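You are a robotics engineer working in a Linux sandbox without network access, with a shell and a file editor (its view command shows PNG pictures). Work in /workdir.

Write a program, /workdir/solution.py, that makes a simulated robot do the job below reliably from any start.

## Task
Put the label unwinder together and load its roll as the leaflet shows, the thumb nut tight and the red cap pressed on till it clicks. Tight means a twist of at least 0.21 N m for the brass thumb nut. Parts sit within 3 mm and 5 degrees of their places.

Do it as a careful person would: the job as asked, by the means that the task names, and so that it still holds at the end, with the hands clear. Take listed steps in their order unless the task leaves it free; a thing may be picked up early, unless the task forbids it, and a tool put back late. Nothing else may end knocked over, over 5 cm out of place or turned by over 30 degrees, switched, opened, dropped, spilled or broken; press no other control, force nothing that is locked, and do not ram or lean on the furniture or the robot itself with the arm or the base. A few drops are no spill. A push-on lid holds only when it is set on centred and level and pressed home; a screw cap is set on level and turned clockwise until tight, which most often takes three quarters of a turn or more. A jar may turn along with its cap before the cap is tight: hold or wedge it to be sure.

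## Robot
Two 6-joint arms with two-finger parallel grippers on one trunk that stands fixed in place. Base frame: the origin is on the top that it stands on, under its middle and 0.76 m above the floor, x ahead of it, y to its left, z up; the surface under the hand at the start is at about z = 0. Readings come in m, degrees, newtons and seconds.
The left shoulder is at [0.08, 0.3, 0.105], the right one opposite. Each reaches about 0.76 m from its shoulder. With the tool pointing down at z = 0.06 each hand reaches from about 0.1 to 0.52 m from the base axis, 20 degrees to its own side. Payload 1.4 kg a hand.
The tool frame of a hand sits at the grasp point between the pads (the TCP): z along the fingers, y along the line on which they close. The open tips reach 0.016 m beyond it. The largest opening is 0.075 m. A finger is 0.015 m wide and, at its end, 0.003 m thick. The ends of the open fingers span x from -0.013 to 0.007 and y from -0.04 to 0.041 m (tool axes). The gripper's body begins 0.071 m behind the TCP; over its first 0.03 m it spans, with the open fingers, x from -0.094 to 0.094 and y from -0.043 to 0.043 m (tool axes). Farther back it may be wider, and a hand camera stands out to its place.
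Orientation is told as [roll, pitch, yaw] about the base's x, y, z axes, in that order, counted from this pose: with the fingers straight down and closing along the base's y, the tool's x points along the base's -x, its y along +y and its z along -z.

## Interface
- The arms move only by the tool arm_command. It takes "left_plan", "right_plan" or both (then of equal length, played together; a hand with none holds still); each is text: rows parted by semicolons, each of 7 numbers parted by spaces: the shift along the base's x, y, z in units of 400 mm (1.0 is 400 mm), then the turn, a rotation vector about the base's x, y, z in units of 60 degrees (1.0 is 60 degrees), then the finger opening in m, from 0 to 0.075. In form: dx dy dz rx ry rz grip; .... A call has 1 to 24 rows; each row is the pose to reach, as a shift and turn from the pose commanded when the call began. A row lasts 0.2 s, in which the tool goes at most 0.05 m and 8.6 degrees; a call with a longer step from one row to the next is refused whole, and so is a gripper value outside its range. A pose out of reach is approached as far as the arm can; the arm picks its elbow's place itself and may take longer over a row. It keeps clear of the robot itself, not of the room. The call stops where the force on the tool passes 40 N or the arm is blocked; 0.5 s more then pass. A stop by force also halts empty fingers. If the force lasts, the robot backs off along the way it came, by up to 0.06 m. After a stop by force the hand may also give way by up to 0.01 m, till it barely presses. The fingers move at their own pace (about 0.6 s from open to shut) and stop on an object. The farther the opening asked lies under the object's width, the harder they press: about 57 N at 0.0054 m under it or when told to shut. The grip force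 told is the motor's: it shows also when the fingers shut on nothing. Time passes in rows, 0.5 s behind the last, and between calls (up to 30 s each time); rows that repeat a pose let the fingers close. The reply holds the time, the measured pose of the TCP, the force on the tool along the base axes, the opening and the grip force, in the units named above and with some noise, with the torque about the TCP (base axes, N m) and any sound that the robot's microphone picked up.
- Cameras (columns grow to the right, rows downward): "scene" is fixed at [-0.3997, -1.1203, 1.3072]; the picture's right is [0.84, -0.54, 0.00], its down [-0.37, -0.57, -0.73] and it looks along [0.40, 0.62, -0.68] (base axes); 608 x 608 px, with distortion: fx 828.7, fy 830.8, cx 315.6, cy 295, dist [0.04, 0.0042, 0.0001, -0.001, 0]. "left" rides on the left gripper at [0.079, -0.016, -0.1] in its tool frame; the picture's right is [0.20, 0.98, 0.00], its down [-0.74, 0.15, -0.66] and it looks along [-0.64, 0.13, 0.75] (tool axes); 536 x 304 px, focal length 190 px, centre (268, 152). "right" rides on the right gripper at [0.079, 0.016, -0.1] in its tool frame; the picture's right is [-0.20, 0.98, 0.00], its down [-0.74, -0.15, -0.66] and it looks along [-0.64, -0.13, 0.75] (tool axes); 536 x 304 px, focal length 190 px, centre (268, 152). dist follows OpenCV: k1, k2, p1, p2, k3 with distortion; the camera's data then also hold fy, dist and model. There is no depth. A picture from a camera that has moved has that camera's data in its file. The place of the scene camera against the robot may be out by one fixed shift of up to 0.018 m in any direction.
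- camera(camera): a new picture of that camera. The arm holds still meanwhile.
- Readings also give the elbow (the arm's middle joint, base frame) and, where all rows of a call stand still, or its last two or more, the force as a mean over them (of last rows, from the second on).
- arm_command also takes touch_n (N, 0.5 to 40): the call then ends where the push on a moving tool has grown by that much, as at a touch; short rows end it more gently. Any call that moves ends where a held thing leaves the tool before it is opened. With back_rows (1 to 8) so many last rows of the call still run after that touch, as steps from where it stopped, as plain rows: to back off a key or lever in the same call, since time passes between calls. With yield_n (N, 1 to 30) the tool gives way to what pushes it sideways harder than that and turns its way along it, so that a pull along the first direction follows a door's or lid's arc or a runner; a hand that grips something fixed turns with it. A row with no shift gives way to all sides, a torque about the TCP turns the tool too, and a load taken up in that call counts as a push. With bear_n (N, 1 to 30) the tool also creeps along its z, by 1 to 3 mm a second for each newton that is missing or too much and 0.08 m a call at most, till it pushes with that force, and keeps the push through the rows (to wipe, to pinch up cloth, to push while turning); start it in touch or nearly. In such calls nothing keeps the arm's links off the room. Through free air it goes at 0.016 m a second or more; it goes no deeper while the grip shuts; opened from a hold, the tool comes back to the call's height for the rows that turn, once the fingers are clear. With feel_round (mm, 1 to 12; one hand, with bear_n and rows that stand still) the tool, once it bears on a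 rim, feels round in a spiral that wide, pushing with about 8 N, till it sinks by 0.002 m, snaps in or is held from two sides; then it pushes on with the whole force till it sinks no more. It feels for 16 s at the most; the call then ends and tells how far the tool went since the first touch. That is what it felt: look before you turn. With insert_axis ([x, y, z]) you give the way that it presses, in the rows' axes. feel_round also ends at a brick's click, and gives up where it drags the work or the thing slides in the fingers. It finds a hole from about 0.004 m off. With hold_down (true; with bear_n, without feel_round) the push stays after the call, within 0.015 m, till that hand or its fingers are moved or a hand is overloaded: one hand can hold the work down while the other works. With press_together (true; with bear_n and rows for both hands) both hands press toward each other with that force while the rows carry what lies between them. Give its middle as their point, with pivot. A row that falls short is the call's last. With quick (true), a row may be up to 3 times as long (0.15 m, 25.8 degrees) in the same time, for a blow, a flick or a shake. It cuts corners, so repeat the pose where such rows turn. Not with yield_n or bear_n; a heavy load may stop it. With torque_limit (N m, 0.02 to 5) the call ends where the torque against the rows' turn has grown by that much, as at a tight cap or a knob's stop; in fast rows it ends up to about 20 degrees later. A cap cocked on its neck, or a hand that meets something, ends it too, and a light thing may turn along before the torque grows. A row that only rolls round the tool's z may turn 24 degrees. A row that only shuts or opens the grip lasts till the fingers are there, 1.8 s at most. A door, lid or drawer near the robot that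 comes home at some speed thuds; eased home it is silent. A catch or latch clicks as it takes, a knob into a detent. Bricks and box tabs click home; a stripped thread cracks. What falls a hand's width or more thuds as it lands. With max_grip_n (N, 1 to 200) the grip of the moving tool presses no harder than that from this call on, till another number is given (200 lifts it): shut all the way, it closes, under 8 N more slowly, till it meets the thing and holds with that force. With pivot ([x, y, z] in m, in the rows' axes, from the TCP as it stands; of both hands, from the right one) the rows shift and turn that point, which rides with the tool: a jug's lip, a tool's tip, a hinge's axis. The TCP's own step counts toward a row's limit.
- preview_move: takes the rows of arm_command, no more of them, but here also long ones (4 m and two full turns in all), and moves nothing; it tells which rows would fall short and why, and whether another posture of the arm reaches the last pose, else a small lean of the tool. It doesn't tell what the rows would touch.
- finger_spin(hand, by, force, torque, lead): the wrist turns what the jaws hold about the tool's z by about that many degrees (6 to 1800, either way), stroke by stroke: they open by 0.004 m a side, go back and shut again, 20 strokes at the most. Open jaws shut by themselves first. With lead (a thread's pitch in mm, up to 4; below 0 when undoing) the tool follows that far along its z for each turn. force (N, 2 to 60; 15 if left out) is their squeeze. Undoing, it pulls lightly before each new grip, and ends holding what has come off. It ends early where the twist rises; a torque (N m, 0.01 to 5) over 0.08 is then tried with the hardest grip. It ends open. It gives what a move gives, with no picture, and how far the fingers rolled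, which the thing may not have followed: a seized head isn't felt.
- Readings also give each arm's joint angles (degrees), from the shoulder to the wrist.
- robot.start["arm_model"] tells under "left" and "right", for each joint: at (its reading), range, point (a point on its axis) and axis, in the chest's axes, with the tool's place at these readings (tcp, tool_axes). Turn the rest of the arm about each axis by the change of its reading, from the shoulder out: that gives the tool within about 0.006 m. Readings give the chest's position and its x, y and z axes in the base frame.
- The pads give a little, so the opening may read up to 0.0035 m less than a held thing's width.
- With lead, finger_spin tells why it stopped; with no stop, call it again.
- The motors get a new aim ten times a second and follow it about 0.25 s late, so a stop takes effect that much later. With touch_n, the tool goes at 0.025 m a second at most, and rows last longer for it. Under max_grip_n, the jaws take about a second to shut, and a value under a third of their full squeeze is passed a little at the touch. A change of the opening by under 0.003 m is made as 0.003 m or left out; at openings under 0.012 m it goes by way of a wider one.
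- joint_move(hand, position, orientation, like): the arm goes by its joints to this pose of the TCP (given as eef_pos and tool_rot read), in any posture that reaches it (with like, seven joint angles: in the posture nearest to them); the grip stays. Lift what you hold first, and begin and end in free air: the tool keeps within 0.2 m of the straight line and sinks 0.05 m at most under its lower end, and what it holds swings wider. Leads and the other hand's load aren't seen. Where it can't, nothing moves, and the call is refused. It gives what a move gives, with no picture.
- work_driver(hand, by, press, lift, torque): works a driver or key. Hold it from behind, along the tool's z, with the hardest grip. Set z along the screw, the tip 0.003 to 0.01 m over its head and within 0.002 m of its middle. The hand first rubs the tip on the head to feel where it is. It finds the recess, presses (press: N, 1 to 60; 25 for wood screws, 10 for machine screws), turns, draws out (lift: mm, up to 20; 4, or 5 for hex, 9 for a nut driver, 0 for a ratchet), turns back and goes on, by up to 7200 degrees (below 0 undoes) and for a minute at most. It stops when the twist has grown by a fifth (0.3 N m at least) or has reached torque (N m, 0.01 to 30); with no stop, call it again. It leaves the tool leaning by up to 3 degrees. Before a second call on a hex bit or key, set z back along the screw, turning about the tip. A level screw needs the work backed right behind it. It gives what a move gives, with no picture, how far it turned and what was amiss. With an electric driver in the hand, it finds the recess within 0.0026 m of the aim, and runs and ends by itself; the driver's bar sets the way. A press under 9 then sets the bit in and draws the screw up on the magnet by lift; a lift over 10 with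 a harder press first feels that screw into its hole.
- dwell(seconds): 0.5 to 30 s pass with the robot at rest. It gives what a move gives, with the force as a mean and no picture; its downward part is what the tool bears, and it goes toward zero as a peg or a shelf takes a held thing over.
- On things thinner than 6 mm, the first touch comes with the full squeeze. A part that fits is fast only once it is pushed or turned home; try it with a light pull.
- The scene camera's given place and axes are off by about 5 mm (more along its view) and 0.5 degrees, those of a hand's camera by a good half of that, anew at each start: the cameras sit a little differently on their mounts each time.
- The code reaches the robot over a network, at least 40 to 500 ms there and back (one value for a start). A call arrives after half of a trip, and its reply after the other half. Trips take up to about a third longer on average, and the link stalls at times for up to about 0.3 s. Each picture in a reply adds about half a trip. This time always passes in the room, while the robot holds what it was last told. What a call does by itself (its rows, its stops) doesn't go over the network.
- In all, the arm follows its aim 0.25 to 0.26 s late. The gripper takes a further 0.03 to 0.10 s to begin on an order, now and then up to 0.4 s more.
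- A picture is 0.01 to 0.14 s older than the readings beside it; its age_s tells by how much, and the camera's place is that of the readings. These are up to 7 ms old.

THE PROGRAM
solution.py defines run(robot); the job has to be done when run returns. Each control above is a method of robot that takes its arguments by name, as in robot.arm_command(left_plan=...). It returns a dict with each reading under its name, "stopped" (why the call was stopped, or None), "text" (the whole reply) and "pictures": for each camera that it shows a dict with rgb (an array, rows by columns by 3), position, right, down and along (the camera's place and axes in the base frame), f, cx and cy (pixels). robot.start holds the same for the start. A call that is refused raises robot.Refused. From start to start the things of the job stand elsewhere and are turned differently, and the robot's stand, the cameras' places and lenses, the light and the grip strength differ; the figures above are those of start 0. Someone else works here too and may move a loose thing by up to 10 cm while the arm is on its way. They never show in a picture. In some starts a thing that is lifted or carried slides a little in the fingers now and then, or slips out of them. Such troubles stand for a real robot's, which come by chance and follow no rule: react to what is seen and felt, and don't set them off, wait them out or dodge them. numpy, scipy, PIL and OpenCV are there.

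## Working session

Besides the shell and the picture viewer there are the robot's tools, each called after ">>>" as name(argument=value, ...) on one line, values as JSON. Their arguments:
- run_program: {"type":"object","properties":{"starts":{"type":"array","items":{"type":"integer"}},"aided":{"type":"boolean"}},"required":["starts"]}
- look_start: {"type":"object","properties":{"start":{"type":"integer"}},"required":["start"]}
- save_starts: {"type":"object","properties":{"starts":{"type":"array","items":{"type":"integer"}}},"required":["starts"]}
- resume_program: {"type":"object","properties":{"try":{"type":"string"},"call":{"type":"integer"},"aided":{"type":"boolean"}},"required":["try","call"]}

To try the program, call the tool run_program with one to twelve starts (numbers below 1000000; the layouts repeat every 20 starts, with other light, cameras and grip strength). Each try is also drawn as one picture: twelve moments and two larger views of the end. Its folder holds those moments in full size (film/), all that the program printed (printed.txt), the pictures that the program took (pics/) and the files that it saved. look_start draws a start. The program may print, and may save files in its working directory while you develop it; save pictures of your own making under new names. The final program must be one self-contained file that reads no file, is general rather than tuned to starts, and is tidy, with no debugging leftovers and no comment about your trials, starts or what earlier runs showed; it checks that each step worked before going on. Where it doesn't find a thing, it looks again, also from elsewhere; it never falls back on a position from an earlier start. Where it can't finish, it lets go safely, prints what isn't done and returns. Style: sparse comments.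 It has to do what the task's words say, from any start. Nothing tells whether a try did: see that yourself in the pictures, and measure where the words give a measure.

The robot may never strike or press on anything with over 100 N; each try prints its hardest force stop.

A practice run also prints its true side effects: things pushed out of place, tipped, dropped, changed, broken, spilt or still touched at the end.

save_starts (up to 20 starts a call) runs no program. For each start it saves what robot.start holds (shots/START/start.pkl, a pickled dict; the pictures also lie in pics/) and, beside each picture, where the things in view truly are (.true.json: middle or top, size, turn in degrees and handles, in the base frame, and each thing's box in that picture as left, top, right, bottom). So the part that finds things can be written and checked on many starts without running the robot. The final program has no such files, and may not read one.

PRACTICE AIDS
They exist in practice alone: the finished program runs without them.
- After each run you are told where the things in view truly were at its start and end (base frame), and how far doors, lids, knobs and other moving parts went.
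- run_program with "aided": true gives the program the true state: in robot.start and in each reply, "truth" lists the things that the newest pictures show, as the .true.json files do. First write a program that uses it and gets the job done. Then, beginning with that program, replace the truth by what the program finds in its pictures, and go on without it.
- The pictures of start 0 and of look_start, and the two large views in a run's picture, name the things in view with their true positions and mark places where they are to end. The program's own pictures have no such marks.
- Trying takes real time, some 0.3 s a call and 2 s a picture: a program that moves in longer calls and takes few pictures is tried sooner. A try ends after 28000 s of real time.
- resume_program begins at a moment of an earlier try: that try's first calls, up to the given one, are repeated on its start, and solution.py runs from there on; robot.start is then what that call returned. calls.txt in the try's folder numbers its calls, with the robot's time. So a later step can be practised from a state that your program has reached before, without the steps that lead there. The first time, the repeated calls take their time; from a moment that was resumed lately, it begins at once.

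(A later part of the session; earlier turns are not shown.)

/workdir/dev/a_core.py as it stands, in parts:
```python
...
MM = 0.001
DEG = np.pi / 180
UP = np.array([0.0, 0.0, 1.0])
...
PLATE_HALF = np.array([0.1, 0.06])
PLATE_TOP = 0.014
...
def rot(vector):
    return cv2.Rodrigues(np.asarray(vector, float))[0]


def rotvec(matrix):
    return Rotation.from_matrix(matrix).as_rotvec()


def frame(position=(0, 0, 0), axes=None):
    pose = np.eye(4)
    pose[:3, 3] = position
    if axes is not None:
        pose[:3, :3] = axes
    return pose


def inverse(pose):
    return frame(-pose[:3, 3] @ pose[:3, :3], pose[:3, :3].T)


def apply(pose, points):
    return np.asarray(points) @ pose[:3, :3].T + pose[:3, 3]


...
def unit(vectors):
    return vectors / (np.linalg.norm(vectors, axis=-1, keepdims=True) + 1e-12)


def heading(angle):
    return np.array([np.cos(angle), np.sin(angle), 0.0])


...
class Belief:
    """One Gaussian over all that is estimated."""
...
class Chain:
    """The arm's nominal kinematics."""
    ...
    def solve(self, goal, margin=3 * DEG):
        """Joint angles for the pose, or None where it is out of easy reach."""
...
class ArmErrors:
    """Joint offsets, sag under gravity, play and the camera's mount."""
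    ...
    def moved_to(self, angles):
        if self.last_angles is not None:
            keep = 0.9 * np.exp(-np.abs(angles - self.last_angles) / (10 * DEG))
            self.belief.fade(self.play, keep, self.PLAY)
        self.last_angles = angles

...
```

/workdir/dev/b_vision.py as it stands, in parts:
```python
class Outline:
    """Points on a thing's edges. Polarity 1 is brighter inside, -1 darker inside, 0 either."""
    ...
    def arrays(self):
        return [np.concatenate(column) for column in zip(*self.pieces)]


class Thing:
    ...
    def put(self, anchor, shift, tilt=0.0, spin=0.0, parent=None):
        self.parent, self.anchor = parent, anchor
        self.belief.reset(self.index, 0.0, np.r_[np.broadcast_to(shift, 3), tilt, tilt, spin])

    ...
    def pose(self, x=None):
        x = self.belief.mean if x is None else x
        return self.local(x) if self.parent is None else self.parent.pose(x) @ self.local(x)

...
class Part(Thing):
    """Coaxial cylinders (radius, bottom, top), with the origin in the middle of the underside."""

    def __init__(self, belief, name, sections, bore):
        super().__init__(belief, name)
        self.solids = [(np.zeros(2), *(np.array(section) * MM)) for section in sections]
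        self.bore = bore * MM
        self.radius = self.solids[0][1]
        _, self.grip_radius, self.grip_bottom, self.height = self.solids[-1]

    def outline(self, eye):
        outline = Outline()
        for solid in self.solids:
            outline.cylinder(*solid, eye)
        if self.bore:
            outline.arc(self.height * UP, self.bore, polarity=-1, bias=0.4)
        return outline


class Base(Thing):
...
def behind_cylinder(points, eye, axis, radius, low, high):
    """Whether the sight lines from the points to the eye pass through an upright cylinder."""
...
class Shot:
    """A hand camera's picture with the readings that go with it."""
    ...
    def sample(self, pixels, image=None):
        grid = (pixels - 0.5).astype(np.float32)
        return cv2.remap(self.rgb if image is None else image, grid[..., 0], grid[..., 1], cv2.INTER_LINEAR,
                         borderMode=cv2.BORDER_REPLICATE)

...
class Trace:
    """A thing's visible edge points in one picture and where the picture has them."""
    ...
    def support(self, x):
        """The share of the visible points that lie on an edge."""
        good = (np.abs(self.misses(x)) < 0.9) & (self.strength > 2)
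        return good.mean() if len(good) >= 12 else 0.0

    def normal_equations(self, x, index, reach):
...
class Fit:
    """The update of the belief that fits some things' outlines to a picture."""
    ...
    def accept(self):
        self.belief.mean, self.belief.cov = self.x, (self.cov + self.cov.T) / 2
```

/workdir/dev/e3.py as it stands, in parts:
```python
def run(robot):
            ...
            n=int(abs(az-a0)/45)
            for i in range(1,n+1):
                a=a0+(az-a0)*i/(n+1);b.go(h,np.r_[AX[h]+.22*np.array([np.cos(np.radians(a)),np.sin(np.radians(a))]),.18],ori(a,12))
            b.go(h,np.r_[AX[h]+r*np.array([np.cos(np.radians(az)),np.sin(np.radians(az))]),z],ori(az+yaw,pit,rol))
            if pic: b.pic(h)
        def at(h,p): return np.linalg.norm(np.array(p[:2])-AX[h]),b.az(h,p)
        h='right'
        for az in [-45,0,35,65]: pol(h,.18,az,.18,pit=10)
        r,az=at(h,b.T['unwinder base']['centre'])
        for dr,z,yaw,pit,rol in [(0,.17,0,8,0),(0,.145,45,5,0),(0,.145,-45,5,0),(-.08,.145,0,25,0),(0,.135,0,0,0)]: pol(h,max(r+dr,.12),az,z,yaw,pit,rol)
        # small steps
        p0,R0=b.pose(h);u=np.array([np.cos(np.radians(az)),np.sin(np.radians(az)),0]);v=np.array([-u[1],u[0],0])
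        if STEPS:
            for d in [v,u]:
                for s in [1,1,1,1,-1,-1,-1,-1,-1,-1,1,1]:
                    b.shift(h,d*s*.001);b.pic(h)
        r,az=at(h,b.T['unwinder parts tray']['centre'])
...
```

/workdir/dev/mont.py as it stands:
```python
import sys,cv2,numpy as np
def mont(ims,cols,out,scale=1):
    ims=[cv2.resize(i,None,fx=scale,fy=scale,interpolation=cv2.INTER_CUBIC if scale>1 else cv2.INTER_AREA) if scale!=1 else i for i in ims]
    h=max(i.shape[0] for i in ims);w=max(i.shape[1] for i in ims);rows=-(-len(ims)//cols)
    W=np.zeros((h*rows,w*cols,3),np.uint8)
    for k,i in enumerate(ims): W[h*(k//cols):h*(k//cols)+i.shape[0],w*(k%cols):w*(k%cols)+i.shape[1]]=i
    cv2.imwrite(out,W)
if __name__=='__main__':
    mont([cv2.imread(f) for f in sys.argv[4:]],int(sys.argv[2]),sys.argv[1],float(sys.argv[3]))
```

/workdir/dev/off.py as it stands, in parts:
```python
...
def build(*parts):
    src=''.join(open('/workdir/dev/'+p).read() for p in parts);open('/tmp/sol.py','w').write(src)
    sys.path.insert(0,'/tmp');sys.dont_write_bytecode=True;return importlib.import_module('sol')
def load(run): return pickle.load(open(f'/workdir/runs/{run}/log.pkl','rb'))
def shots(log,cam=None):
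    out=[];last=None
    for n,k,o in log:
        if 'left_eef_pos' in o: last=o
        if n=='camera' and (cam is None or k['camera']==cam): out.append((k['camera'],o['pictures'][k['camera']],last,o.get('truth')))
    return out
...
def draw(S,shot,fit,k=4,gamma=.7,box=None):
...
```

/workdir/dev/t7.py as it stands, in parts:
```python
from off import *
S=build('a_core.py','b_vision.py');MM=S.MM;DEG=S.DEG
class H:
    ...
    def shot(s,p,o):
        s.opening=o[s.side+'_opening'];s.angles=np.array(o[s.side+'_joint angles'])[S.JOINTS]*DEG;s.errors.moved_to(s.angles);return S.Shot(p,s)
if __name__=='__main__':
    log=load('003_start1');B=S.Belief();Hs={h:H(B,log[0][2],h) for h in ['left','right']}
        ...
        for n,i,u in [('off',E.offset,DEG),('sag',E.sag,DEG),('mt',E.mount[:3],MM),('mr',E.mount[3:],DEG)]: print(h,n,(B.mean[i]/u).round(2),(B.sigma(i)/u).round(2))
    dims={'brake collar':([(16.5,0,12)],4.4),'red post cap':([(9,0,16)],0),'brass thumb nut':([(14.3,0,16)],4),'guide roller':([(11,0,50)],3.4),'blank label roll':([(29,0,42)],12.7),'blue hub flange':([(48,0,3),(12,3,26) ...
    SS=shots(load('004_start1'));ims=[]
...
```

```bash
cd /workdir/dev; python3 - <<'EOF'
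from off import *
prev=None
for i,(n,k,o) in enumerate(load('005_start18')):
    b=[t for t in o.get('truth') or [] if t['name']=='unwinder base']
    if i<18: print(i,n,o.get('t'),o.get('right_eef_pos'),o.get('right_ft_force'),b[0]['centre'] if b else None, [l for l in o['text'].split('\n') if 'ound' in l])
EOF
cat > c_find.py <<'EOF'


def ground_points(shot, height, step):
    """Where the sight lines of a grid of pixels meet a level plane."""
    camera = shot.camera(shot.hand.errors.belief.mean)
    columns, rows = np.meshgrid(np.arange(2, shot.rgb.shape[1] - 2, step), np.arange(2, shot.BODY_ROW, step))
    rays = np.c_[(np.c_[columns.ravel(), rows.ravel()] - shot.centre) / shot.focal, np.ones(columns.size)]
    rays = rays @ camera[:3, :3].T
    rays = rays[unit(rays)[:, 2] < -0.3]
    return camera[:3, 3] + rays * (height - camera[2, 3]) / rays[:, 2:]


def spun(points, angles):
    """The points turned about z by each of the angles."""
    cos, sin = np.cos(angles)[:, None], np.sin(angles)[:, None]
    x, y, z = points.T
    return np.stack([cos * x - sin * y, sin * x + cos * y, z + 0 * cos], axis=-1).astype(np.float32)


def peaks(scores, places, apart, count):
    chosen, scores = [], scores.copy()
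    while len(chosen) < count and len(scores) and scores.max() > 0:
        chosen.append(scores.argmax())
        scores[np.linalg.norm(places - places[chosen[-1]], axis=1) < apart] = 0
    return chosen


def open_view(shot):
    """A picture that is 1 where the room shows and 0 on the hand."""
    rows, columns = np.mgrid[0:shot.rgb.shape[0]:2, 0:shot.rgb.shape[1]:2] + 1.0
    rays = np.c_[(np.c_[columns.ravel(), rows.ravel()] - shot.centre) / shot.focal, np.ones(rows.size)]
    clear = shot.clear(rays * 0.3, shot.hand.errors.belief.mean).reshape(rows.shape)
    return cv2.resize(clear.astype(np.float32), shot.rgb.shape[1::-1], interpolation=cv2.INTER_NEAREST)


def plate_candidates(shot, count=4):
    """Poses at which a bright rectangle of the plate's size stands out from the top."""
    to_camera = inverse(shot.camera(shot.hand.errors.belief.mean)).astype(np.float32)
    grey, view = cv2.GaussianBlur(np.log(shot.rgb.mean(axis=2) + 10), (0, 0), 1.5), open_view(shot)
    places = ground_points(shot, PLATE_TOP, 5)
    places = places[np.linalg.norm(places - inverse(to_camera)[:3, 3], axis=1) < 0.6].astype(np.float32)
    rim = np.array([[x, y, 0] for x in np.linspace(-0.8, 0.8, 6) for y in (-1, 1)]
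                   + [[x, y, 0] for x in (-1, 1) for y in np.linspace(-0.7, 0.7, 4)]) * np.r_[PLATE_HALF, 0]
    outward = np.where(np.abs(rim) >= np.r_[PLATE_HALF, 1] - 1e-6, np.sign(rim), 0) * 9 * MM
    yaws, scores = np.arange(0, 180, 6) * DEG, []
    for inner, outer in zip(spun(rim - outward, yaws), spun(rim + outward, yaws)):
        inner, outer = (shot.pixels(apply(to_camera, places[:, None] + ring)) for ring in (inner, outer))
        seen = shot.sample(inner, view) * shot.sample(outer, view)
        step = np.clip((shot.sample(inner, grey) - shot.sample(outer, grey)) / 0.6, -1, 1)
        scores.append((np.where(seen > 0.5, step - 0.3, 0)).mean(axis=1))
    scores = np.array(scores)
    return [frame(places[i] * [1, 1, 0], rot(UP * yaws[scores[:, i].argmax()]))
            for i in peaks(scores.max(axis=0), places, 0.04, count)]


def edge_tensor(shot):
    """Per pixel, how clearly an edge runs there, as the cosine and sine of twice its normal's angle."""
    smooth = cv2.GaussianBlur(np.log(shot.rgb + 25), (0, 0), 0.9)
    across, down = (cv2.Sobel(smooth, cv2.CV_32F, *order) / 8 for order in ((1, 0), (0, 1)))
    xx, yy, xy = (cv2.GaussianBlur(product.mean(axis=2), (0, 0), 0.6)
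                  for product in (across * across, down * down, across * down))
    return np.dstack([xx - yy, 2 * xy]) / (xx + yy + 0.025 ** 2)[..., None]


def face_ring(part):
    radius = (part.radius + max(part.bore, part.grip_radius * (len(part.solids) > 1))) / 2 + MM * (part.bore > 0.01)
    return np.array([radius * heading(angle) + part.solids[0][3] * UP for angle in np.arange(8) * np.pi / 4])


def part_candidates(shot, part, floor, near=None, within=0.15, count=3):
    """Places at which the part's outline and colour show, as (score, position), best first."""
    camera = shot.camera(shot.hand.errors.belief.mean)
    to_camera, eye = inverse(camera).astype(np.float32), camera[:3, 3]
    places = (ground_points(shot, floor + part.height, 1.5) - part.height * UP).astype(np.float32)
    keep = np.linalg.norm(places - eye, axis=1) < 0.55
    if near is not None:
        keep &= np.linalg.norm((places - near)[:, :2], axis=1) < within
    places, view, scores = places[keep], open_view(shot), []
    if not len(places):
        return []
    standard_eye = np.array([0.16, 0, 0.2])
    points, tangents = part.outline(standard_eye).arrays()[:2]
    seen = ~np.any([behind_cylinder(points, standard_eye, axis, radius - 0.3 * MM, low, high - 0.2 * MM)
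                    for axis, radius, low, high in part.solids], axis=0)
    chosen = np.flatnonzero(seen)[np.linspace(0, seen.sum() - 1, 40).astype(int)]
    points, tangents, tensor = points[chosen], tangents[chosen], edge_tensor(shot)
    for batch in np.array_split(places, len(places) // 8000 + 1):
        ring = shot.pixels(apply(to_camera, batch[:, None] + face_ring(part).astype(np.float32)))
        shows = shot.sample(ring, view) > 0.5
        colour = (shot.sample(ring) * shows[..., None]).sum(axis=1) / np.maximum(shows.sum(axis=1), 1)[:, None]
        likely = part.looks_right(colour) & (shows.sum(axis=1) >= 4)
        score = np.zeros(len(batch))
        if likely.any():
            batch, colour = batch[likely], colour[likely]
            facing = np.arctan2(eye[1] - batch[:, 1], eye[0] - batch[:, 0])
            pixels, ahead = (shot.pixels(apply(to_camera, batch[:, None] + spun(p, facing)))
                             for p in (points, points + tangents * MM))
            u, v = np.moveaxis(unit(ahead - pixels), -1, 0)
            edges = shot.sample(pixels, tensor)
            match = (edges[..., 0] * (v * v - u * u) - edges[..., 1] * 2 * u * v) * shot.sample(pixels, view)
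            score[likely] = match.mean(axis=1)
            if part.bore:
                middle = shot.sample(shot.pixels(apply(to_camera, batch[:, None] + part.height * UP)))[:, 0]
                darkness = np.clip(2 * (1 - (middle.mean(axis=1) + 5) / (colour.mean(axis=1) + 5)), 0, 1)
                score[likely] *= 0.6 + 0.4 * darkness
        scores.append(score)
    scores = np.concatenate(scores)
    return [(scores[i], places[i].astype(float)) for i in peaks(scores, places, part.radius, count)]
EOF
python3 - <<'EOF'
s=open('/workdir/dev/b_vision.py').read()
s=s.replace('''    def __init__(self, belief, name, sections, bore):
        super().__init__(belief, name)
''','''    def __init__(self, belief, name, sections, bore, tint=None):
        super().__init__(belief, name)
        self.tint = tint
''')
s=s.replace('''    def outline(self, eye):
        outline = Outline()
        for solid in self.solids:
''','''    def looks_right(self, colour):
        """Whether the colours' ratios of red and of blue to green lie in the part's ranges."""
        ratios = np.log((colour[..., [0, 2]] + 5) / (colour[..., [1]] + 5))
        low, high = np.array(self.tint).T
        return ((ratios > low) & (ratios < high)).all(axis=-1)

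    def outline(self, eye):
        outline = Outline()
        for solid in self.solids:
''')
open('/workdir/dev/b_vision.py','w').write(s)
EOF
cat > t8.py <<'EOF'
from off import *
S=build('a_core.py','b_vision.py','c_find.py');MM=S.MM;DEG=S.DEG
class H:
    def __init__(s,B,st,side): s.side=side;s.chain=S.Chain(st,side);s.errors=S.ArmErrors(B,side)
    def shot(s,p,o):
        s.opening=o[s.side+'_opening'];s.angles=np.array(o[s.side+'_joint angles'])[S.JOINTS]*DEG;s.errors.moved_to(s.angles);return S.Shot(p,s)
G=[(-.3,.3),(-.35,.4)]
dims={'brake collar':([(16.5,0,12)],4.4,G),'red post cap':([(9,0,16)],0,[(.45,3),(-.4,.4)]),'brass thumb nut':([(14.3,0,16)],4,[(0,.55),(-2,-.25)]),'guide roller':([(11,0,50)],3.4,G),'blank label roll':([(29,0,42)],12.7,G),'blue hub flange':([(48,0,3),(12,3,26)],4.4,[(-1.5,-.05),(.25,1.5)]),'orange top flange':([(48,0,3),(15,3,17)],4.4,[(.25,1.5),(-2,-.15)])}
if __name__=='__main__':
  for s in [0,6,8,17,18]:
    log=load(f'005_start{s}');B=S.Belief();Hs={h:H(B,log[0][2],h) for h in ['left','right']}
    for k,(h,p,o,tr) in enumerate(shots(log)[1:]):
        if k>3: continue
        sh=Hs[h].shot(p,o);t=time.time();T={t['name']:t for t in tr}
        base=S.Base(B,'base');base.with_posts=False;out=[]
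        for c in S.plate_candidates(sh):
            base.put(c,[.01,.01,0],0,5*DEG);f=S.Fit(B,sh,[base],reach=12);P=base.pose(f.x)
            b=T.get('unwinder base');e=np.round((P[:2,3]-b['centre'][:2])*1e3) if b else None
            out.append('%s sup%.2f sh%.2f su%.1f'%(e,f.support[base],f.traces[base].share,f.surprise))
        print(s,k,'%.1fs'%(time.time()-t),out)
EOF
python3 t8.py
```

```text
0 start 0.0 [0.1989, -0.6254, 0.1169] [-0.7, -0.1, -0.2] [0.285, -0.255, 0.053] []
1 arm_command 2.5 [0.2009, -0.6255, 0.1459] [1.2, -1.1, 2.0] [0.285, -0.255, 0.053] []
2 arm_command 4.3 [0.1371, -0.4868, 0.1891] [0.0, -1.0, 1.4] [0.285, -0.255, 0.053] []
3 arm_command 5.5 [0.1372, -0.4869, 0.1891] [0.4, -0.2, 0.0] [0.285, -0.255, 0.053] []
4 arm_command 7.0 [0.1371, -0.4869, 0.1891] [-0.6, -0.2, 1.3] [0.285, -0.255, 0.053] []
5 camera None None None [0.285, -0.255, 0.053] []
6 arm_command 8.9 [0.188, -0.4227, 0.1817] [-1.7, 0.4, -2.1] [0.285, -0.255, 0.053] []
7 camera None None None [0.285, -0.255, 0.053] []
8 arm_command 11.3 [0.2344, -0.3035, 0.1798] [-0.4, -0.8, -1.1] [0.33, -0.228, 0.053] []
9 camera None None None [0.33, -0.228, 0.053] []
10 arm_command 13.6 [0.2097, -0.1957, 0.1812] [0.5, 0.0, 0.5] [0.33, -0.228, 0.053] []
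11 camera None None None [0.33, -0.228, 0.053] []
12 arm_command 15.7 [0.1399, -0.1389, 0.1794] [1.6, 1.0, 0.6] [0.33, -0.228, 0.053] []
13 camera None None None [0.33, -0.228, 0.053] []
14 arm_command 17.7 [0.2269, -0.1589, 0.1782] [-0.7, 0.7, -2.9] [0.33, -0.228, 0.053] []
15 arm_command 19.2 [0.3333, -0.2276, 0.1706] [-2.4, -0.5, -2.0] [0.33, -0.228, 0.053] []
16 camera None None None [0.33, -0.228, 0.053] []
17 arm_command 21.8 [0.3277, -0.2291, 0.1465] [-2.5, 0.0, -2.3] [0.33, -0.228, 0.053] []
0 0 0.5s ['[ 408. -594.] sup0.72 sh0.33 su4.5', '[ 254. -384.] sup0.51 sh0.93 su3.6', '[ 200. -340.] sup0.62 sh0.61 su2.7', '[ 247. -356.] sup0.51 sh0.58 su5.1']
0 1 0.5s ['[ 228. -399.] sup0.56 sh0.92 su3.5', '[   3. -658.] sup0.58 sh0.50 su3.6', '[ 297. -572.] sup0.59 sh0.38 su3.0', '[ 270. -537.] sup0.45 sh0.70 su3.1']
0 2 0.5s ['[-13. -10.] sup0.99 sh0.75 su4.7', '[ 264. -442.] sup0.65 sh0.97 su3.9', '[ 11. -10.] sup0.40 sh0.89 su2.0', '[-54. -32.] sup0.73 sh0.63 su3.7']
0 3 0.5s ['[ 7. -8.] sup1.00 sh0.90 su5.6', '[156. 224.] sup0.83 sh0.88 su5.3', '[-225. -103.] sup0.24 sh0.51 su1.0', '[ 353. -172.] sup0.73 sh0.97 su4.3']
6 0 0.5s ['[ 263. -173.] sup0.96 sh0.55 su2.4', '[ -17. -666.] sup0.74 sh0.31 su0.8', '[ 245. -380.] sup0.40 sh0.57 su2.9', '[ 330. -173.] sup0.69 sh0.50 su1.0']
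6 1 0.5s ['[-3.  0.] sup1.00 sh0.53 su1.5', '[23. 53.] sup0.72 sh0.50 su1.5', '[ 284. -579.] sup0.67 sh0.61 su8.1', '[ 160. -371.] sup0.62 sh0.74 su4.0']
6 2 0.5s ['[-7.  5.] sup1.00 sh0.83 su2.5', '[ 175. -360.] sup0.61 sh0.93 su3.4', '[-38. 382.] sup0.40 sh0.97 su4.0', '[ -4. 259.] sup0.66 sh0.65 su9.2']
6 3 0.5s ['[-13.  13.] sup1.00 sh0.88 su2.7', '[-343.  103.] sup0.34 sh0.62 su5.2', '[ 246. -204.] sup0.79 sh0.48 su3.3', '[-388.  285.] sup0.63 sh0.55 su2.0']
8 0 0.6s ['[ 121. -437.] sup0.66 sh0.95 su1.5', '[  90. -388.] sup0.68 sh0.61 su1.4', '[ 164. -380.] sup0.41 sh0.75 su1.7', '[ 191. -440.] sup0.18 sh0.78 su1.4']
8 1 0.5s ['[ 116. -436.] sup0.58 sh0.86 su1.7', '[  79. -374.] sup0.56 sh0.97 su2.9', '[ 313. -628.] sup0.66 sh0.58 su8.3', '[ -45. -641.] sup0.61 sh0.45 su1.1']
8 2 0.6s ['[13. -2.] sup1.00 sh0.78 su0.8', '[ 109. -418.] sup0.54 sh0.75 su2.0', '[-46.  20.] sup0.42 sh0.95 su0.7', '[ 303. -601.] sup0.41 sh0.51 su0.8']
8 3 0.6s ['[ 9. -8.] sup1.00 sh0.74 su1.0', '[-210.  -40.] sup0.47 sh0.59 su7.3', '[ 30. -50.] sup0.56 sh0.73 su2.1', '[ 302. -213.] sup0.57 sh0.96 su3.5']
17 0 0.5s ['[ 160. -341.] sup0.50 sh0.98 su2.8', '[ 163. -553.] sup0.71 sh0.62 su1.1', '[ 196. -539.] sup0.65 sh0.48 su4.2', '[ 164. -606.] sup0.77 sh0.77 su2.1']
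17 1 0.5s ['[-1. -1.] sup0.97 sh0.53 su1.1', '[ 163. -392.] sup0.63 sh0.75 su2.7', '[-42. -42.] sup0.76 sh0.50 su0.8', '[ 242. -158.] sup0.94 sh0.56 su4.6']
17 2 0.5s ['[ 4. -5.] sup1.00 sh0.82 su1.8', '[ 159. -383.] sup0.67 sh0.93 su1.7', '[  4. 243.] sup0.66 sh0.63 su5.7', '[  6. -52.] sup0.57 sh0.87 su2.1']
17 3 0.6s ['[ 6. -7.] sup1.00 sh0.88 su2.3', '[-329.   52.] sup0.38 sh0.59 su1.6', '[ 132. -137.] sup0.40 sh0.98 su3.9', '[-444.  319.] sup0.66 sh0.51 su1.6']
18 0 0.5s ['[  99. -338.] sup0.79 sh0.73 su2.5', '[219. -74.] sup0.55 sh0.98 su7.0', '[ 281. -130.] sup0.68 sh0.88 su5.7', '[  76. -299.] sup0.65 sh0.75 su1.2']
18 1 0.5s ['[-2. -3.] sup1.00 sh0.92 su0.6', '[  58. -365.] sup0.74 sh0.76 su1.8', '[-19.  54.] sup0.48 sh0.90 su2.0', '[250.   7.] sup0.91 sh0.48 su0.8']
18 2 0.6s ['[-3. -3.] sup1.00 sh0.95 su0.7', '[-46. 379.] sup0.71 sh0.59 su1.3', '[-23.  42.] sup0.59 sh0.95 su2.9', '[  9. -38.] sup0.57 sh0.97 su2.5']
18 3 0.5s ['[-3. -2.] sup1.00 sh0.86 su1.2', '[  4. -34.] sup0.76 sh0.64 su0.6', '[-401.  250.] sup0.24 sh0.68 su2.8', '[-56.  34.] sup0.36 sh0.85 su1.7']
```

```bash
cd /workdir/dev; cat > t9.py <<'EOF'
from t8 import *
def process(run,verbose=True):
    log=load(run);B=S.Belief();Hs={h:H(B,log[0][2],h) for h in ['left','right']}
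    base=S.Base(B,'base');parts={n:S.Part(B,n,*d) for n,d in dims.items()};rec=[];seen=set();TT={}
    SS=[s for s in shots(log) if s[0]!='scene']
    for s in SS: TT.update({t['name']:t for t in s[3]})
    b=TT['unwinder base'];A=S.frame([*b['centre'][:2],0],S.rot([0,0,b['yaw']*DEG]));base.put(A,[.0004,.0004,0],0,.3*DEG)
    for n,P in parts.items(): P.put(S.frame([*TT[n]['centre'][:2],.004]),[.0004,.0004,0])
    for k,(h,p,o,tr) in enumerate(SS):
        if (h,k) in [('right',0),('right',1)]: continue
        sh=Hs[h].shot(p,o);out=[];things=[]
        base.with_posts=False
        t=S.Trace(sh,base,[],B.mean,2)
        if t.share>.6 and np.linalg.norm(sh.view(base,B.mean)[:3,3])<.45:
            f=S.Fit(B,sh,[base],reach=20 if h not in seen else 6)
            out.append('base %.2f %.1f'%(f.support[base],f.surprise))
            if f.support[base]>.9: f.accept();seen.add(h);rec.append((sh,f.traces[base]))
        for n,P in parts.items():
            v=sh.view(P,B.mean)[:3,3]
            if np.linalg.norm(v)>.36 or S.Trace(sh,P,[],B.mean,2).share<.6: continue
            C=S.part_candidates(sh,P,.004,P.anchor[:3,3],.12)
            if not C: out.append(n[:7]+' none');continue
            e=C[0][1]-P.anchor[:3,3]
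            g=B.mean.copy();g[P.index[:2]]=e[:2]
            if np.linalg.norm(e)>.04: out.append(n[:7]+' WRONG %.2f'%C[0][0]);continue
            f=S.Fit(B,sh,[P],list(parts.values()),reach=2.5,guess=g)
            out.append('%s %.2f/%.2f e%.0f s%.2f %.1f'%(n[:7],C[0][0],C[1][0] if len(C)>1 else 0,np.linalg.norm(e)*1e3,f.support[P],f.surprise))
            if f.support[P]>.6: f.accept();rec.append((sh,f.traces[P]))
        if verbose: print(k,h[0],' | '.join(out))
    return B,Hs,base,parts,rec
if __name__=='__main__':
    for s in [0,17]:
        B,Hs,base,parts,rec=process(f'005_start{s}')
        for h in Hs:
            E=Hs[h].errors
            print(h,*[(B.mean[i]/u).round(1) for n,i,u in [('off',E.offset,DEG),('sag',E.sag,DEG),('mt',E.mount[:3],MM),('mr',E.mount[3:],DEG)]])
EOF
time python3 t9.py
```

```text
2 r base 0.99 3.5
3 r base 0.96 4.1
4 r 
5 r 
6 r base 0.93 6.3
7 r base 0.89 4.9
8 r base 1.00 3.6
9 r brake c 0.69/0.26 e19 s0.94 18.9 | red pos 0.81/0.32 e4 s0.77 8.8 | brass t 0.82/0.53 e2 s0.77 4.7 | guide r 0.81/0.24 e4 s0.97 4.4 | blank l 0.75/0.22 e2 s0.95 2.4
10 r brass t 0.75/0.35 e5 s0.75 4.8 | guide r 0.78/0.27 e3 s0.94 2.9 | blank l 0.78/0.21 e2 s0.96 3.6
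11 r brake c 0.83/0.23 e4 s0.95 3.9 | red pos 0.72/0.07 e1 s0.94 2.9 | brass t 0.83/0.22 e1 s0.76 2.0 | blank l 0.87/0.21 e1 s0.97 3.4
12 l blue hu 0.70/0.08 e14 s0.86 1.5
13 l base 0.99 3.5
14 l base 0.99 5.1
15 l base 0.87 3.3
16 l base 0.94 4.0
17 l base 0.93 3.8
18 l base 1.00 2.5
19 l base 0.99 2.4
20 l blue hu 0.52/0.09 e3 s0.83 2.8 | orange  0.79/0.04 e2 s0.98 4.5
21 l orange  0.79/0.09 e2 s0.88 3.6
22 l blue hu 0.80/0.09 e1 s0.86 2.0 | orange  0.81/0.04 e1 s0.96 1.6
left [ 0.1  1.  -0.3 -0.5  0.7 -0.2] [ 0.  -1.3  1.4  3.1  1.8  0. ] [-0.3 -0.7 -0.2] [ 0.4 -0.1  0.1]
right [ 0.9 -1.8  1.5 -4.9  0.6  1.7] [ 0.   3.   3.4  9.7  5.1 -0. ] [ 2.8  0.7 -3.1] [-0.1 -0.6  0.2]
2 r base 1.00 2.2
3 r base 1.00 2.9
4 r base 0.99 2.8
5 r base 1.00 2.1
6 r base 0.97 2.4
7 r base 1.00 1.9
8 r base 0.94 2.7
9 r brake c 0.75/0.51 e3 s0.96 2.1 | red pos 0.79/0.21 e0 s0.74 2.2 | brass t 0.81/0.51 e1 s0.76 0.8 | guide r 0.81/0.20 e1 s0.99 1.1 | blank l 0.75/0.25 e2 s0.90 2.7
10 r brass t 0.79/0.38 e3 s0.75 6.0 | guide r 0.78/0.24 e1 s0.95 1.8 | blank l 0.74/0.20 e1 s0.88 2.3
11 r brake c 0.84/0.52 e1 s0.96 0.9 | red pos 0.85/0.09 e1 s0.80 2.2 | brass t 0.86/0.17 e2 s0.74 2.4 | blank l 0.86/0.27 e1 s0.91 3.8
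12 l blue hu 0.79/0.06 e12 s0.90 0.9 | orange  0.63/0.09 e4 s0.96 1.5
13 l base 1.00 3.2 | blue hu 0.78/0.04 e1 s0.88 2.4
14 l base 1.00 4.0 | blue hu 0.54/0.03 e2 s0.78 1.0
15 l blue hu 0.43/0.05 e3 s0.93 3.6 | orange  0.78/0.00 e2 s0.98 1.4
16 l orange  0.79/0.07 e3 s0.89 2.4
17 l blue hu 0.81/0.10 e1 s0.92 1.2 | orange  0.83/0.07 e1 s0.99 1.3
left [-0.1  0.6 -0.5  0.2  0.3  2.1] [ 0.  -0.2 -0.5  4.5  2.8 -0. ] [-3.5 -0.5  2.7] [-0.   0.4  0. ]
right [ 0.4  0.3 -0.  -0.1  0.8 -1. ] [ 0.   0.1 -1.6  6.6  1.3 -0. ] [ 1.1  1.8 -2. ] [-0.1  0.1 -0.2]
real	0m6.997s
user	0m10.818s
sys	0m0.491s
```

```bash
cd /workdir/dev; cat > t10.py <<'EOF'
from t9 import *
import scipy.linalg as sl
data=[]
for s in [0,6,8,17,18]:
    B,Hs,base,parts,rec=process(f'005_start{s}',False)
    things=[base]+list(parts.values())
    for h in Hs:
        E=Hs[h].errors;byshot={}
        for sh,tr in rec:
            if sh.hand.side==h: byshot.setdefault(sh,[]).append(tr)
        rows=[]
        for sh,trs in byshot.items():
            # information about a free world twist of the camera (via a temporary hook) and the things' places
            x=B.mean.copy()
            ti=np.concatenate([t.index[[0,1,5]] if t is base else t.index[:2] for t in things])
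            n=len(x);cam0=sh.camera(x);xx=np.r_[x,np.zeros(6)]
            def cam(z,cam0=cam0): return S.frame(cam0[:3,3]+z[n:n+3],S.rot(z[n+3:n+6])@cam0[:3,:3])
            sh.camera=cam;idx=np.r_[np.arange(n,n+6),ti]
            for it in range(1):
                A,b=map(sum,zip(*(t.normal_equations(xx,idx,6) for t in trs)))
            # express about the read camera pose and zero thing offsets
            read=sh.posture.read@E.nominal_mount
            d=np.r_[cam0[:3,3]-read[:3,3],S.rotvec(cam0[:3,:3]@read[:3,:3].T),x[ti]]
            rows.append((A,b+A@d,sh.posture,read,cam0,d[:6]))
        data.append((s,h,rows,np.array([.0003,.0003,.3*DEG]+[.0003]*14)))
pickle.dump([(s,h,[(A,b,dict(p.__dict__),r,c,d) for A,b,p,r,c,d in rows],sg) for s,h,rows,sg in data],open('/tmp/lin.pkl','wb'))
EOF
python3 t10.py; cat > t11.py <<'EOF'
import pickle,numpy as np
np.set_printoptions(suppress=True,linewidth=200)
data=pickle.load(open('/tmp/lin.pkl','rb'));DEG=np.pi/180;MM=1e-3
def cols(p,read,cam0):
    c=(read[:3,3]+cam0[:3,3])/2;P,A,q=p['points'],p['axes'],p['angles'];Rt=p['read'][:3,:3]
    tw=lambda a,pt:np.r_[np.cross(a,c-pt),a]
    J=np.array([tw(a,pt) for a,pt in zip(A,P)]).T;I=np.eye(3);Z=np.zeros((3,3))
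    u=lambda v:v/np.linalg.norm(v)
    C={'off':J,'sag':J*p['levers'],'mt':np.vstack([Rt,Z]),'mr':np.vstack([Z,Rt]),
     'bt':np.vstack([I,Z]),'br':np.array([tw(I[0],P[0]),tw(I[1],P[0])]).T,
     'len':np.array([np.r_[u(P[i+1]-P[i]),0,0,0] for i in (1,2,3)]).T,
     'gain':J*(q-np.array([0,.3,1.4,1.3,1.57,0])),'sin':np.c_[J*np.sin(q),J*np.cos(q)],'sin2':np.c_[J*np.sin(2*q),J*np.cos(2*q)],
     'skew':np.array([tw(u(P[i+1]-P[i]),P[i]) for i in (1,2,3)]+[tw(u(np.cross(P[i+1]-P[i],A[i])),P[i]) for i in (1,2,3)]).T,
     'play':J,'free':np.eye(6)}
    return C
def evid(sig,show=False):
    tot=0
    for s,h,rows,sg in data:
        keys=[k for k in sig if k not in('play','free')];C0=cols(*rows[0][2:5])
        sd=np.concatenate([np.broadcast_to(sig[k],C0[k].shape[1]) for k in keys]);ng=len(sd)
        pl=np.r_[np.broadcast_to(sig['play'],6),[sig['free']]*3,[sig['free']*5]*3]
        sd=np.r_[sd,sg,np.tile(pl,len(rows))];n=len(sd);H=np.zeros((n,n));g=np.zeros(n)
        for i,(A,b,p,read,cam0,d) in enumerate(rows):
            C=cols(p,read,cam0);M=np.zeros((len(b),n));M[:6,:ng]=np.concatenate([C[k] for k in keys],1)
            M[6:,ng:ng+len(sg)]=np.eye(len(sg));o=ng+len(sg)+12*i;M[:6,o:o+12]=np.c_[C['play'],C['free']]
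            M=M*sd;H+=M.T@A@M;g+=M.T@b
        z=np.linalg.solve(H+np.eye(n),g);tot+=-g@z/2+np.linalg.slogdet(H+np.eye(n))[1]/2
        if show:
            x=z*sd;o=0;out=[]
            for k in keys:
                m=C0[k].shape[1];out.append(k+str((x[o:o+m]/(MM if k in('mt','bt','len') else DEG)).round(1)));o+=m
            print(s,h,*out)
    return tot
if __name__=='__main__':
    base={'off':2*DEG,'sag':4*DEG,'mt':2*MM,'mr':.35*DEG,'play':.1*DEG,'free':.05*MM}
    e0=evid(base);print('base',0)
    for k,vs in [('play',[.05*DEG,.2*DEG,.3*DEG]),('free',[.3*MM,.6*MM]),('bt',[1*MM,3*MM]),('br',[.2*DEG,.6*DEG]),('len',[1*MM,3*MM]),('gain',[.3*DEG,1*DEG]),('sin',[.3*DEG,1*DEG]),('sin2',[.2*DEG,.5*DEG]),('skew',[.2*DEG,.6*DEG]),('sag',[1*DEG,10*DEG])]:
        print(k,[round(evid({**base,k:v})-e0,1) for v in vs])
EOF
python3 t11.py
```

```text
base 0
play [np.float64(540.2), np.float64(-274.6), np.float64(-310.0)]
free [np.float64(-93.7), np.float64(-224.7)]
bt [np.float64(-363.4), np.float64(-520.5)]
br [np.float64(-105.7), np.float64(-181.1)]
len [np.float64(-7.1), np.float64(-17.6)]
gain [np.float64(-345.3), np.float64(-378.0)]
sin [np.float64(-340.1), np.float64(-375.3)]
sin2 [np.float64(-347.3), np.float64(-374.6)]
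skew [np.float64(-53.5), np.float64(-117.5)]
sag [np.float64(0.1), np.float64(7.8)]
```

```bash
cd /workdir/dev; cat > t12.py <<'EOF'
from t11 import *
import os
sig={'off':np.full(6,1.5*DEG),'sag':np.full(6,3*DEG),'mt':np.full(3,2*MM),'mr':.35*DEG,'play':np.full(6,.15*DEG),'free':.05*MM,'bt':np.full(3,3*MM),'br':.2*DEG,'len':1*MM,'gain':np.full(6,.2*DEG),'sin':.1*DEG,'sin2':.1*DEG,'skew':.1*DEG}
e=evid(sig)
for it in range(3):
    for k in sig:
        for j in (range(len(sig[k])) if np.ndim(sig[k]) and k in('play','off','bt','gain','sag') else [None]):
            for f in (1.8,1/1.8):
                t=dict(sig);v=np.array(sig[k],float)
                if j is None: v=v*f
                else: v[j]*=f
                t[k]=v;e2=evid(t)
                if e2<e-.02: sig,e=t,e2;break
    print(round(e,1))
print({k:np.round(v/(MM if k in('mt','bt','len','free') else DEG),2).tolist() for k,v in sig.items()})
evid({k:v for k,v in sig.items() if k in('off','sag','mt','mr','bt','br','play','free')},True)
EOF
time OMP_NUM_THREADS=1 python3 t12.py
```

```text
-175919.6
-175957.4
-175968.5
{'off': [0.26, 0.46, 0.26, 1.5, 0.46, 1.5], 'sag': [3.0, 0.93, 0.93, 5.4, 3.0, 3.0], 'mt': [2.0, 2.0, 2.0], 'mr': 0.06, 'play': [0.08, 0.05, 0.03, 0.03, 0.03, 0.05], 'free': 0.02, 'bt': [9.72, 0.93, 0.93], 'br': 0.36, 'len': 0.31, 'gain': [0.03, 0.03, 0.03, 0.03, 0.2, 0.11], 'sin': 0.02, 'sin2': 0.02, 'skew': 0.1}
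0 left off[ 0.1  0.7  0.1 -0.1  0.3 -0.7] sag[ 0.   0.5  0.3  3.  -0.   0. ] mt[-0.6 -2.2  0.8] mr[ 0. -0.  0.] bt[ 1.6 -0.1 -0.2] br[-0.2 -0.8]
0 right off[ 0.2  0.1 -0.1 -3.9  0.3  1.7] sag[ 0.   0.7 -0.3 -6.7 -0.   0. ] mt[-1.7 -1.9  0.8] mr[ 0. -0.  0.] bt[-15.6  -0.6   0.2] br[-0.2 -0. ]
6 left off[-0.2  0.1  0.   1.  -0.6 -1.5] sag[0.  0.6 0.2 0.4 0.2 0. ] mt[ 1.9 -1.9 -1.2] mr[0. 0. 0.] bt[ 4.4 -0.6  0.2] br[ 0.  -0.6]
6 right off[0.2 0.4 0.1 3.5 0.3 1.6] sag[ 0.   0.6  0.5  9.  -0.1 -0. ] mt[ 1.3  2.5 -0.2] mr[ 0.  0. -0.] bt[17.1 -0.7 -0.2] br[ 0.2 -0.2]
8 left off[ 0.2  0.7  0.1 -0.2  0.2 -1.6] sag[ 0.   0.4  0.3  2.7 -0.  -0. ] mt[ 3.5  0.6 -1.2] mr[-0.  0. -0.] bt[ 1.9 -1.   0.2] br[-0.1 -0.6]
8 right off[-0.3  0.3  0.3  0.5 -0.7 -3.9] sag[ 0.   0.4  1.   1.9 -0.3 -0. ] mt[-1.8  1.5  2.2] mr[-0.  0. -0.] bt[ 6.1  2.3 -0.6] br[ 0.1 -0.7]
17 left off[ 0.   0.4 -0.   0.6  0.2  2.1] sag[ 0.   0.2 -0.3  0.  -0.   0. ] mt[-4.3 -0.   2.7] mr[-0.  0. -0.] bt[ 3.3  0.4 -0.4] br[ 0.1 -0.4]
17 right off[ 0.1  0.5 -0.1 -0.1  0.4 -1.3] sag[ 0.   0.9 -0.5  6.6 -0.2  0. ] mt[ 0.1  2.1 -1.4] mr[-0.  0. -0.] bt[-0.1  0.9  0. ] br[ 0.  -0.8]
18 left off[ 0.3  0.   0.  -0.8  0.6 -0.7] sag[ 0.   0.9  0.2 -2.2  0.2  0. ] mt[ 4.5 -2.9 -1.6] mr[ 0. -0.  0.] bt[-1.4 -0.7  0.3] br[-0.1 -0.4]
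18 right off[ 0.1 -0.2  0.2  0.8 -0.3 -0.5] sag[ 0.   0.8  0.7  5.2 -0.  -0. ] mt[-3.   0.5  3.3] mr[ 0. -0. -0.] bt[ 5.8 -0.  -0.9] br[-0.  -0.3]
real	0m11.395s
user	0m10.438s
sys	0m0.320s
```

```bash
cd /workdir/dev; cat > t13.py <<'EOF'
from t9 import *
ims=[]
for s in [0,6]:
    B,Hs,base,parts,rec=process(f'005_start{s}',s==6)
    SS=[x for x in shots(load(f'005_start{s}')) if x[0]!='scene']
    for k in range(2,12): print(k,SS[k][2]['right_joint angles'],SS[k][2]['right_ft_force'])
    done=[]
    for sh,tr in rec:
        if sh.hand.side=='right' and sh not in done:
            done.append(sh)
            class F: traces={t.thing:t for q,t in rec if q is sh};x=B.mean
            if s==0: ims.append(draw(S,sh,F,2))
mont(ims,3,'/tmp/m.png',.6)
EOF
python3 t13.py
```

```text
2 [34.5, -18.0, 0.0, 106.0, 82.2, 89.9, -0.3] [-0.6, -0.1, -0.7]
3 [64.5, -18.1, 0.0, 106.3, 81.6, 89.8, -0.4] [0.1, 0.4, -0.8]
4 [71.0, 26.8, 0.0, 60.1, 84.7, 90.4, 0.1] [-1.5, -3.9, -2.6]
5 [75.0, 27.7, 0.0, 64.3, 84.4, 86.8, -41.4] [1.2, 1.7, 1.1]
6 [68.6, 27.2, 0.0, 66.0, 83.1, 92.8, 41.4] [0.0, 2.3, 0.7]
7 [71.0, -9.8, 0.0, 109.7, 54.8, 90.2, 0.4] [0.2, 2.6, 0.7]
8 [72.0, 33.4, 0.0, 59.3, 87.3, 90.5, 0.0] [-1.7, -3.8, -2.1]
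9 [-6.3, 10.1, 0.0, 84.6, 73.5, 89.8, -0.6] [-2.4, 0.6, -1.4]
10 [-6.1, 23.7, 0.0, 80.4, 63.9, 89.9, 0.0] [-3.2, 0.2, -1.5]
11 [-4.4, 20.8, 0.0, 85.1, 67.3, 85.8, -32.6] [0.4, -0.2, -1.2]
2 r base 0.99 3.0
3 r base 1.00 10.9
4 r base 1.00 3.6
5 r base 0.99 5.2
6 r base 1.00 3.6
7 r base 0.85 2.8
8 r base 0.99 3.3
9 r brake c 0.72/0.48 e19 s0.88 19.9 | red pos 0.78/0.29 e4 s0.77 7.5 | brass t 0.78/0.20 e3 s0.82 5.4 | guide r 0.76/0.21 e3 s0.97 6.9 | blank l 0.65/0.26 e2 s0.94 0.9
10 r brake c 0.55/0.34 e3 s0.75 4.3 | red pos 0.84/0.10 e1 s0.73 2.2 | brass t 0.78/0.16 e2 s0.72 1.6 | guide r 0.77/0.19 e2 s0.95 2.0 | blank l 0.72/0.20 e0 s0.89 3.8
11 r brake c 0.79/0.58 e3 s0.91 2.8 | red pos 0.86/0.06 e1 s0.81 2.6 | brass t 0.77/0.16 e0 s0.75 2.5 | blank l 0.85/0.25 e0 s0.94 3.0
12 l blue hu 0.68/0.08 e7 s0.91 1.5 | orange  0.67/0.00 e3 s1.00 0.8
13 l base 0.71 8.3 | blue hu 0.82/0.07 e4 s0.92 5.7
14 l base 0.83 9.6 | blue hu 0.66/0.09 e2 s0.85 3.4
15 l blue hu 0.54/0.08 e2 s0.88 1.4 | orange  0.78/0.00 e1 s0.99 1.2
16 l orange  0.80/0.12 e2 s0.93 3.9
17 l blue hu 0.82/0.12 e1 s0.91 2.0 | orange  0.65/0.00 e1 s0.91 0.8
2 [35.4, -18.1, 0.0, 106.3, 82.2, 90.1, 0.0] [1.0, 0.0, 1.0]
3 [64.3, -18.5, 0.0, 106.3, 81.7, 89.9, -0.6] [0.4, -0.8, -0.8]
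4 [46.9, 7.4, 0.0, 85.2, 79.4, 89.9, -0.9] [-0.8, -1.3, -1.7]
5 [49.8, 7.9, 0.0, 90.9, 77.4, 87.0, -40.1] [1.1, 0.2, -0.5]
6 [42.8, 7.8, 0.0, 91.6, 76.9, 92.9, 40.6] [1.3, 2.1, 0.3]
7 [46.3, -27.3, 0.0, 121.4, 61.3, 90.2, 0.4] [0.3, 1.0, 0.2]
8 [46.7, 13.1, 0.0, 87.7, 78.6, 89.5, -0.1] [-1.1, -2.2, -1.5]
9 [-19.0, 15.4, 0.0, 77.9, 74.5, 89.9, 0.5] [-2.7, 1.3, -2.1]
10 [-18.8, 28.4, 0.0, 73.2, 66.9, 90.0, 0.4] [2.8, -0.3, 0.7]
11 [-17.6, 25.2, 0.0, 79.5, 68.7, 85.8, -33.1] [1.3, -0.8, 0.2]
```

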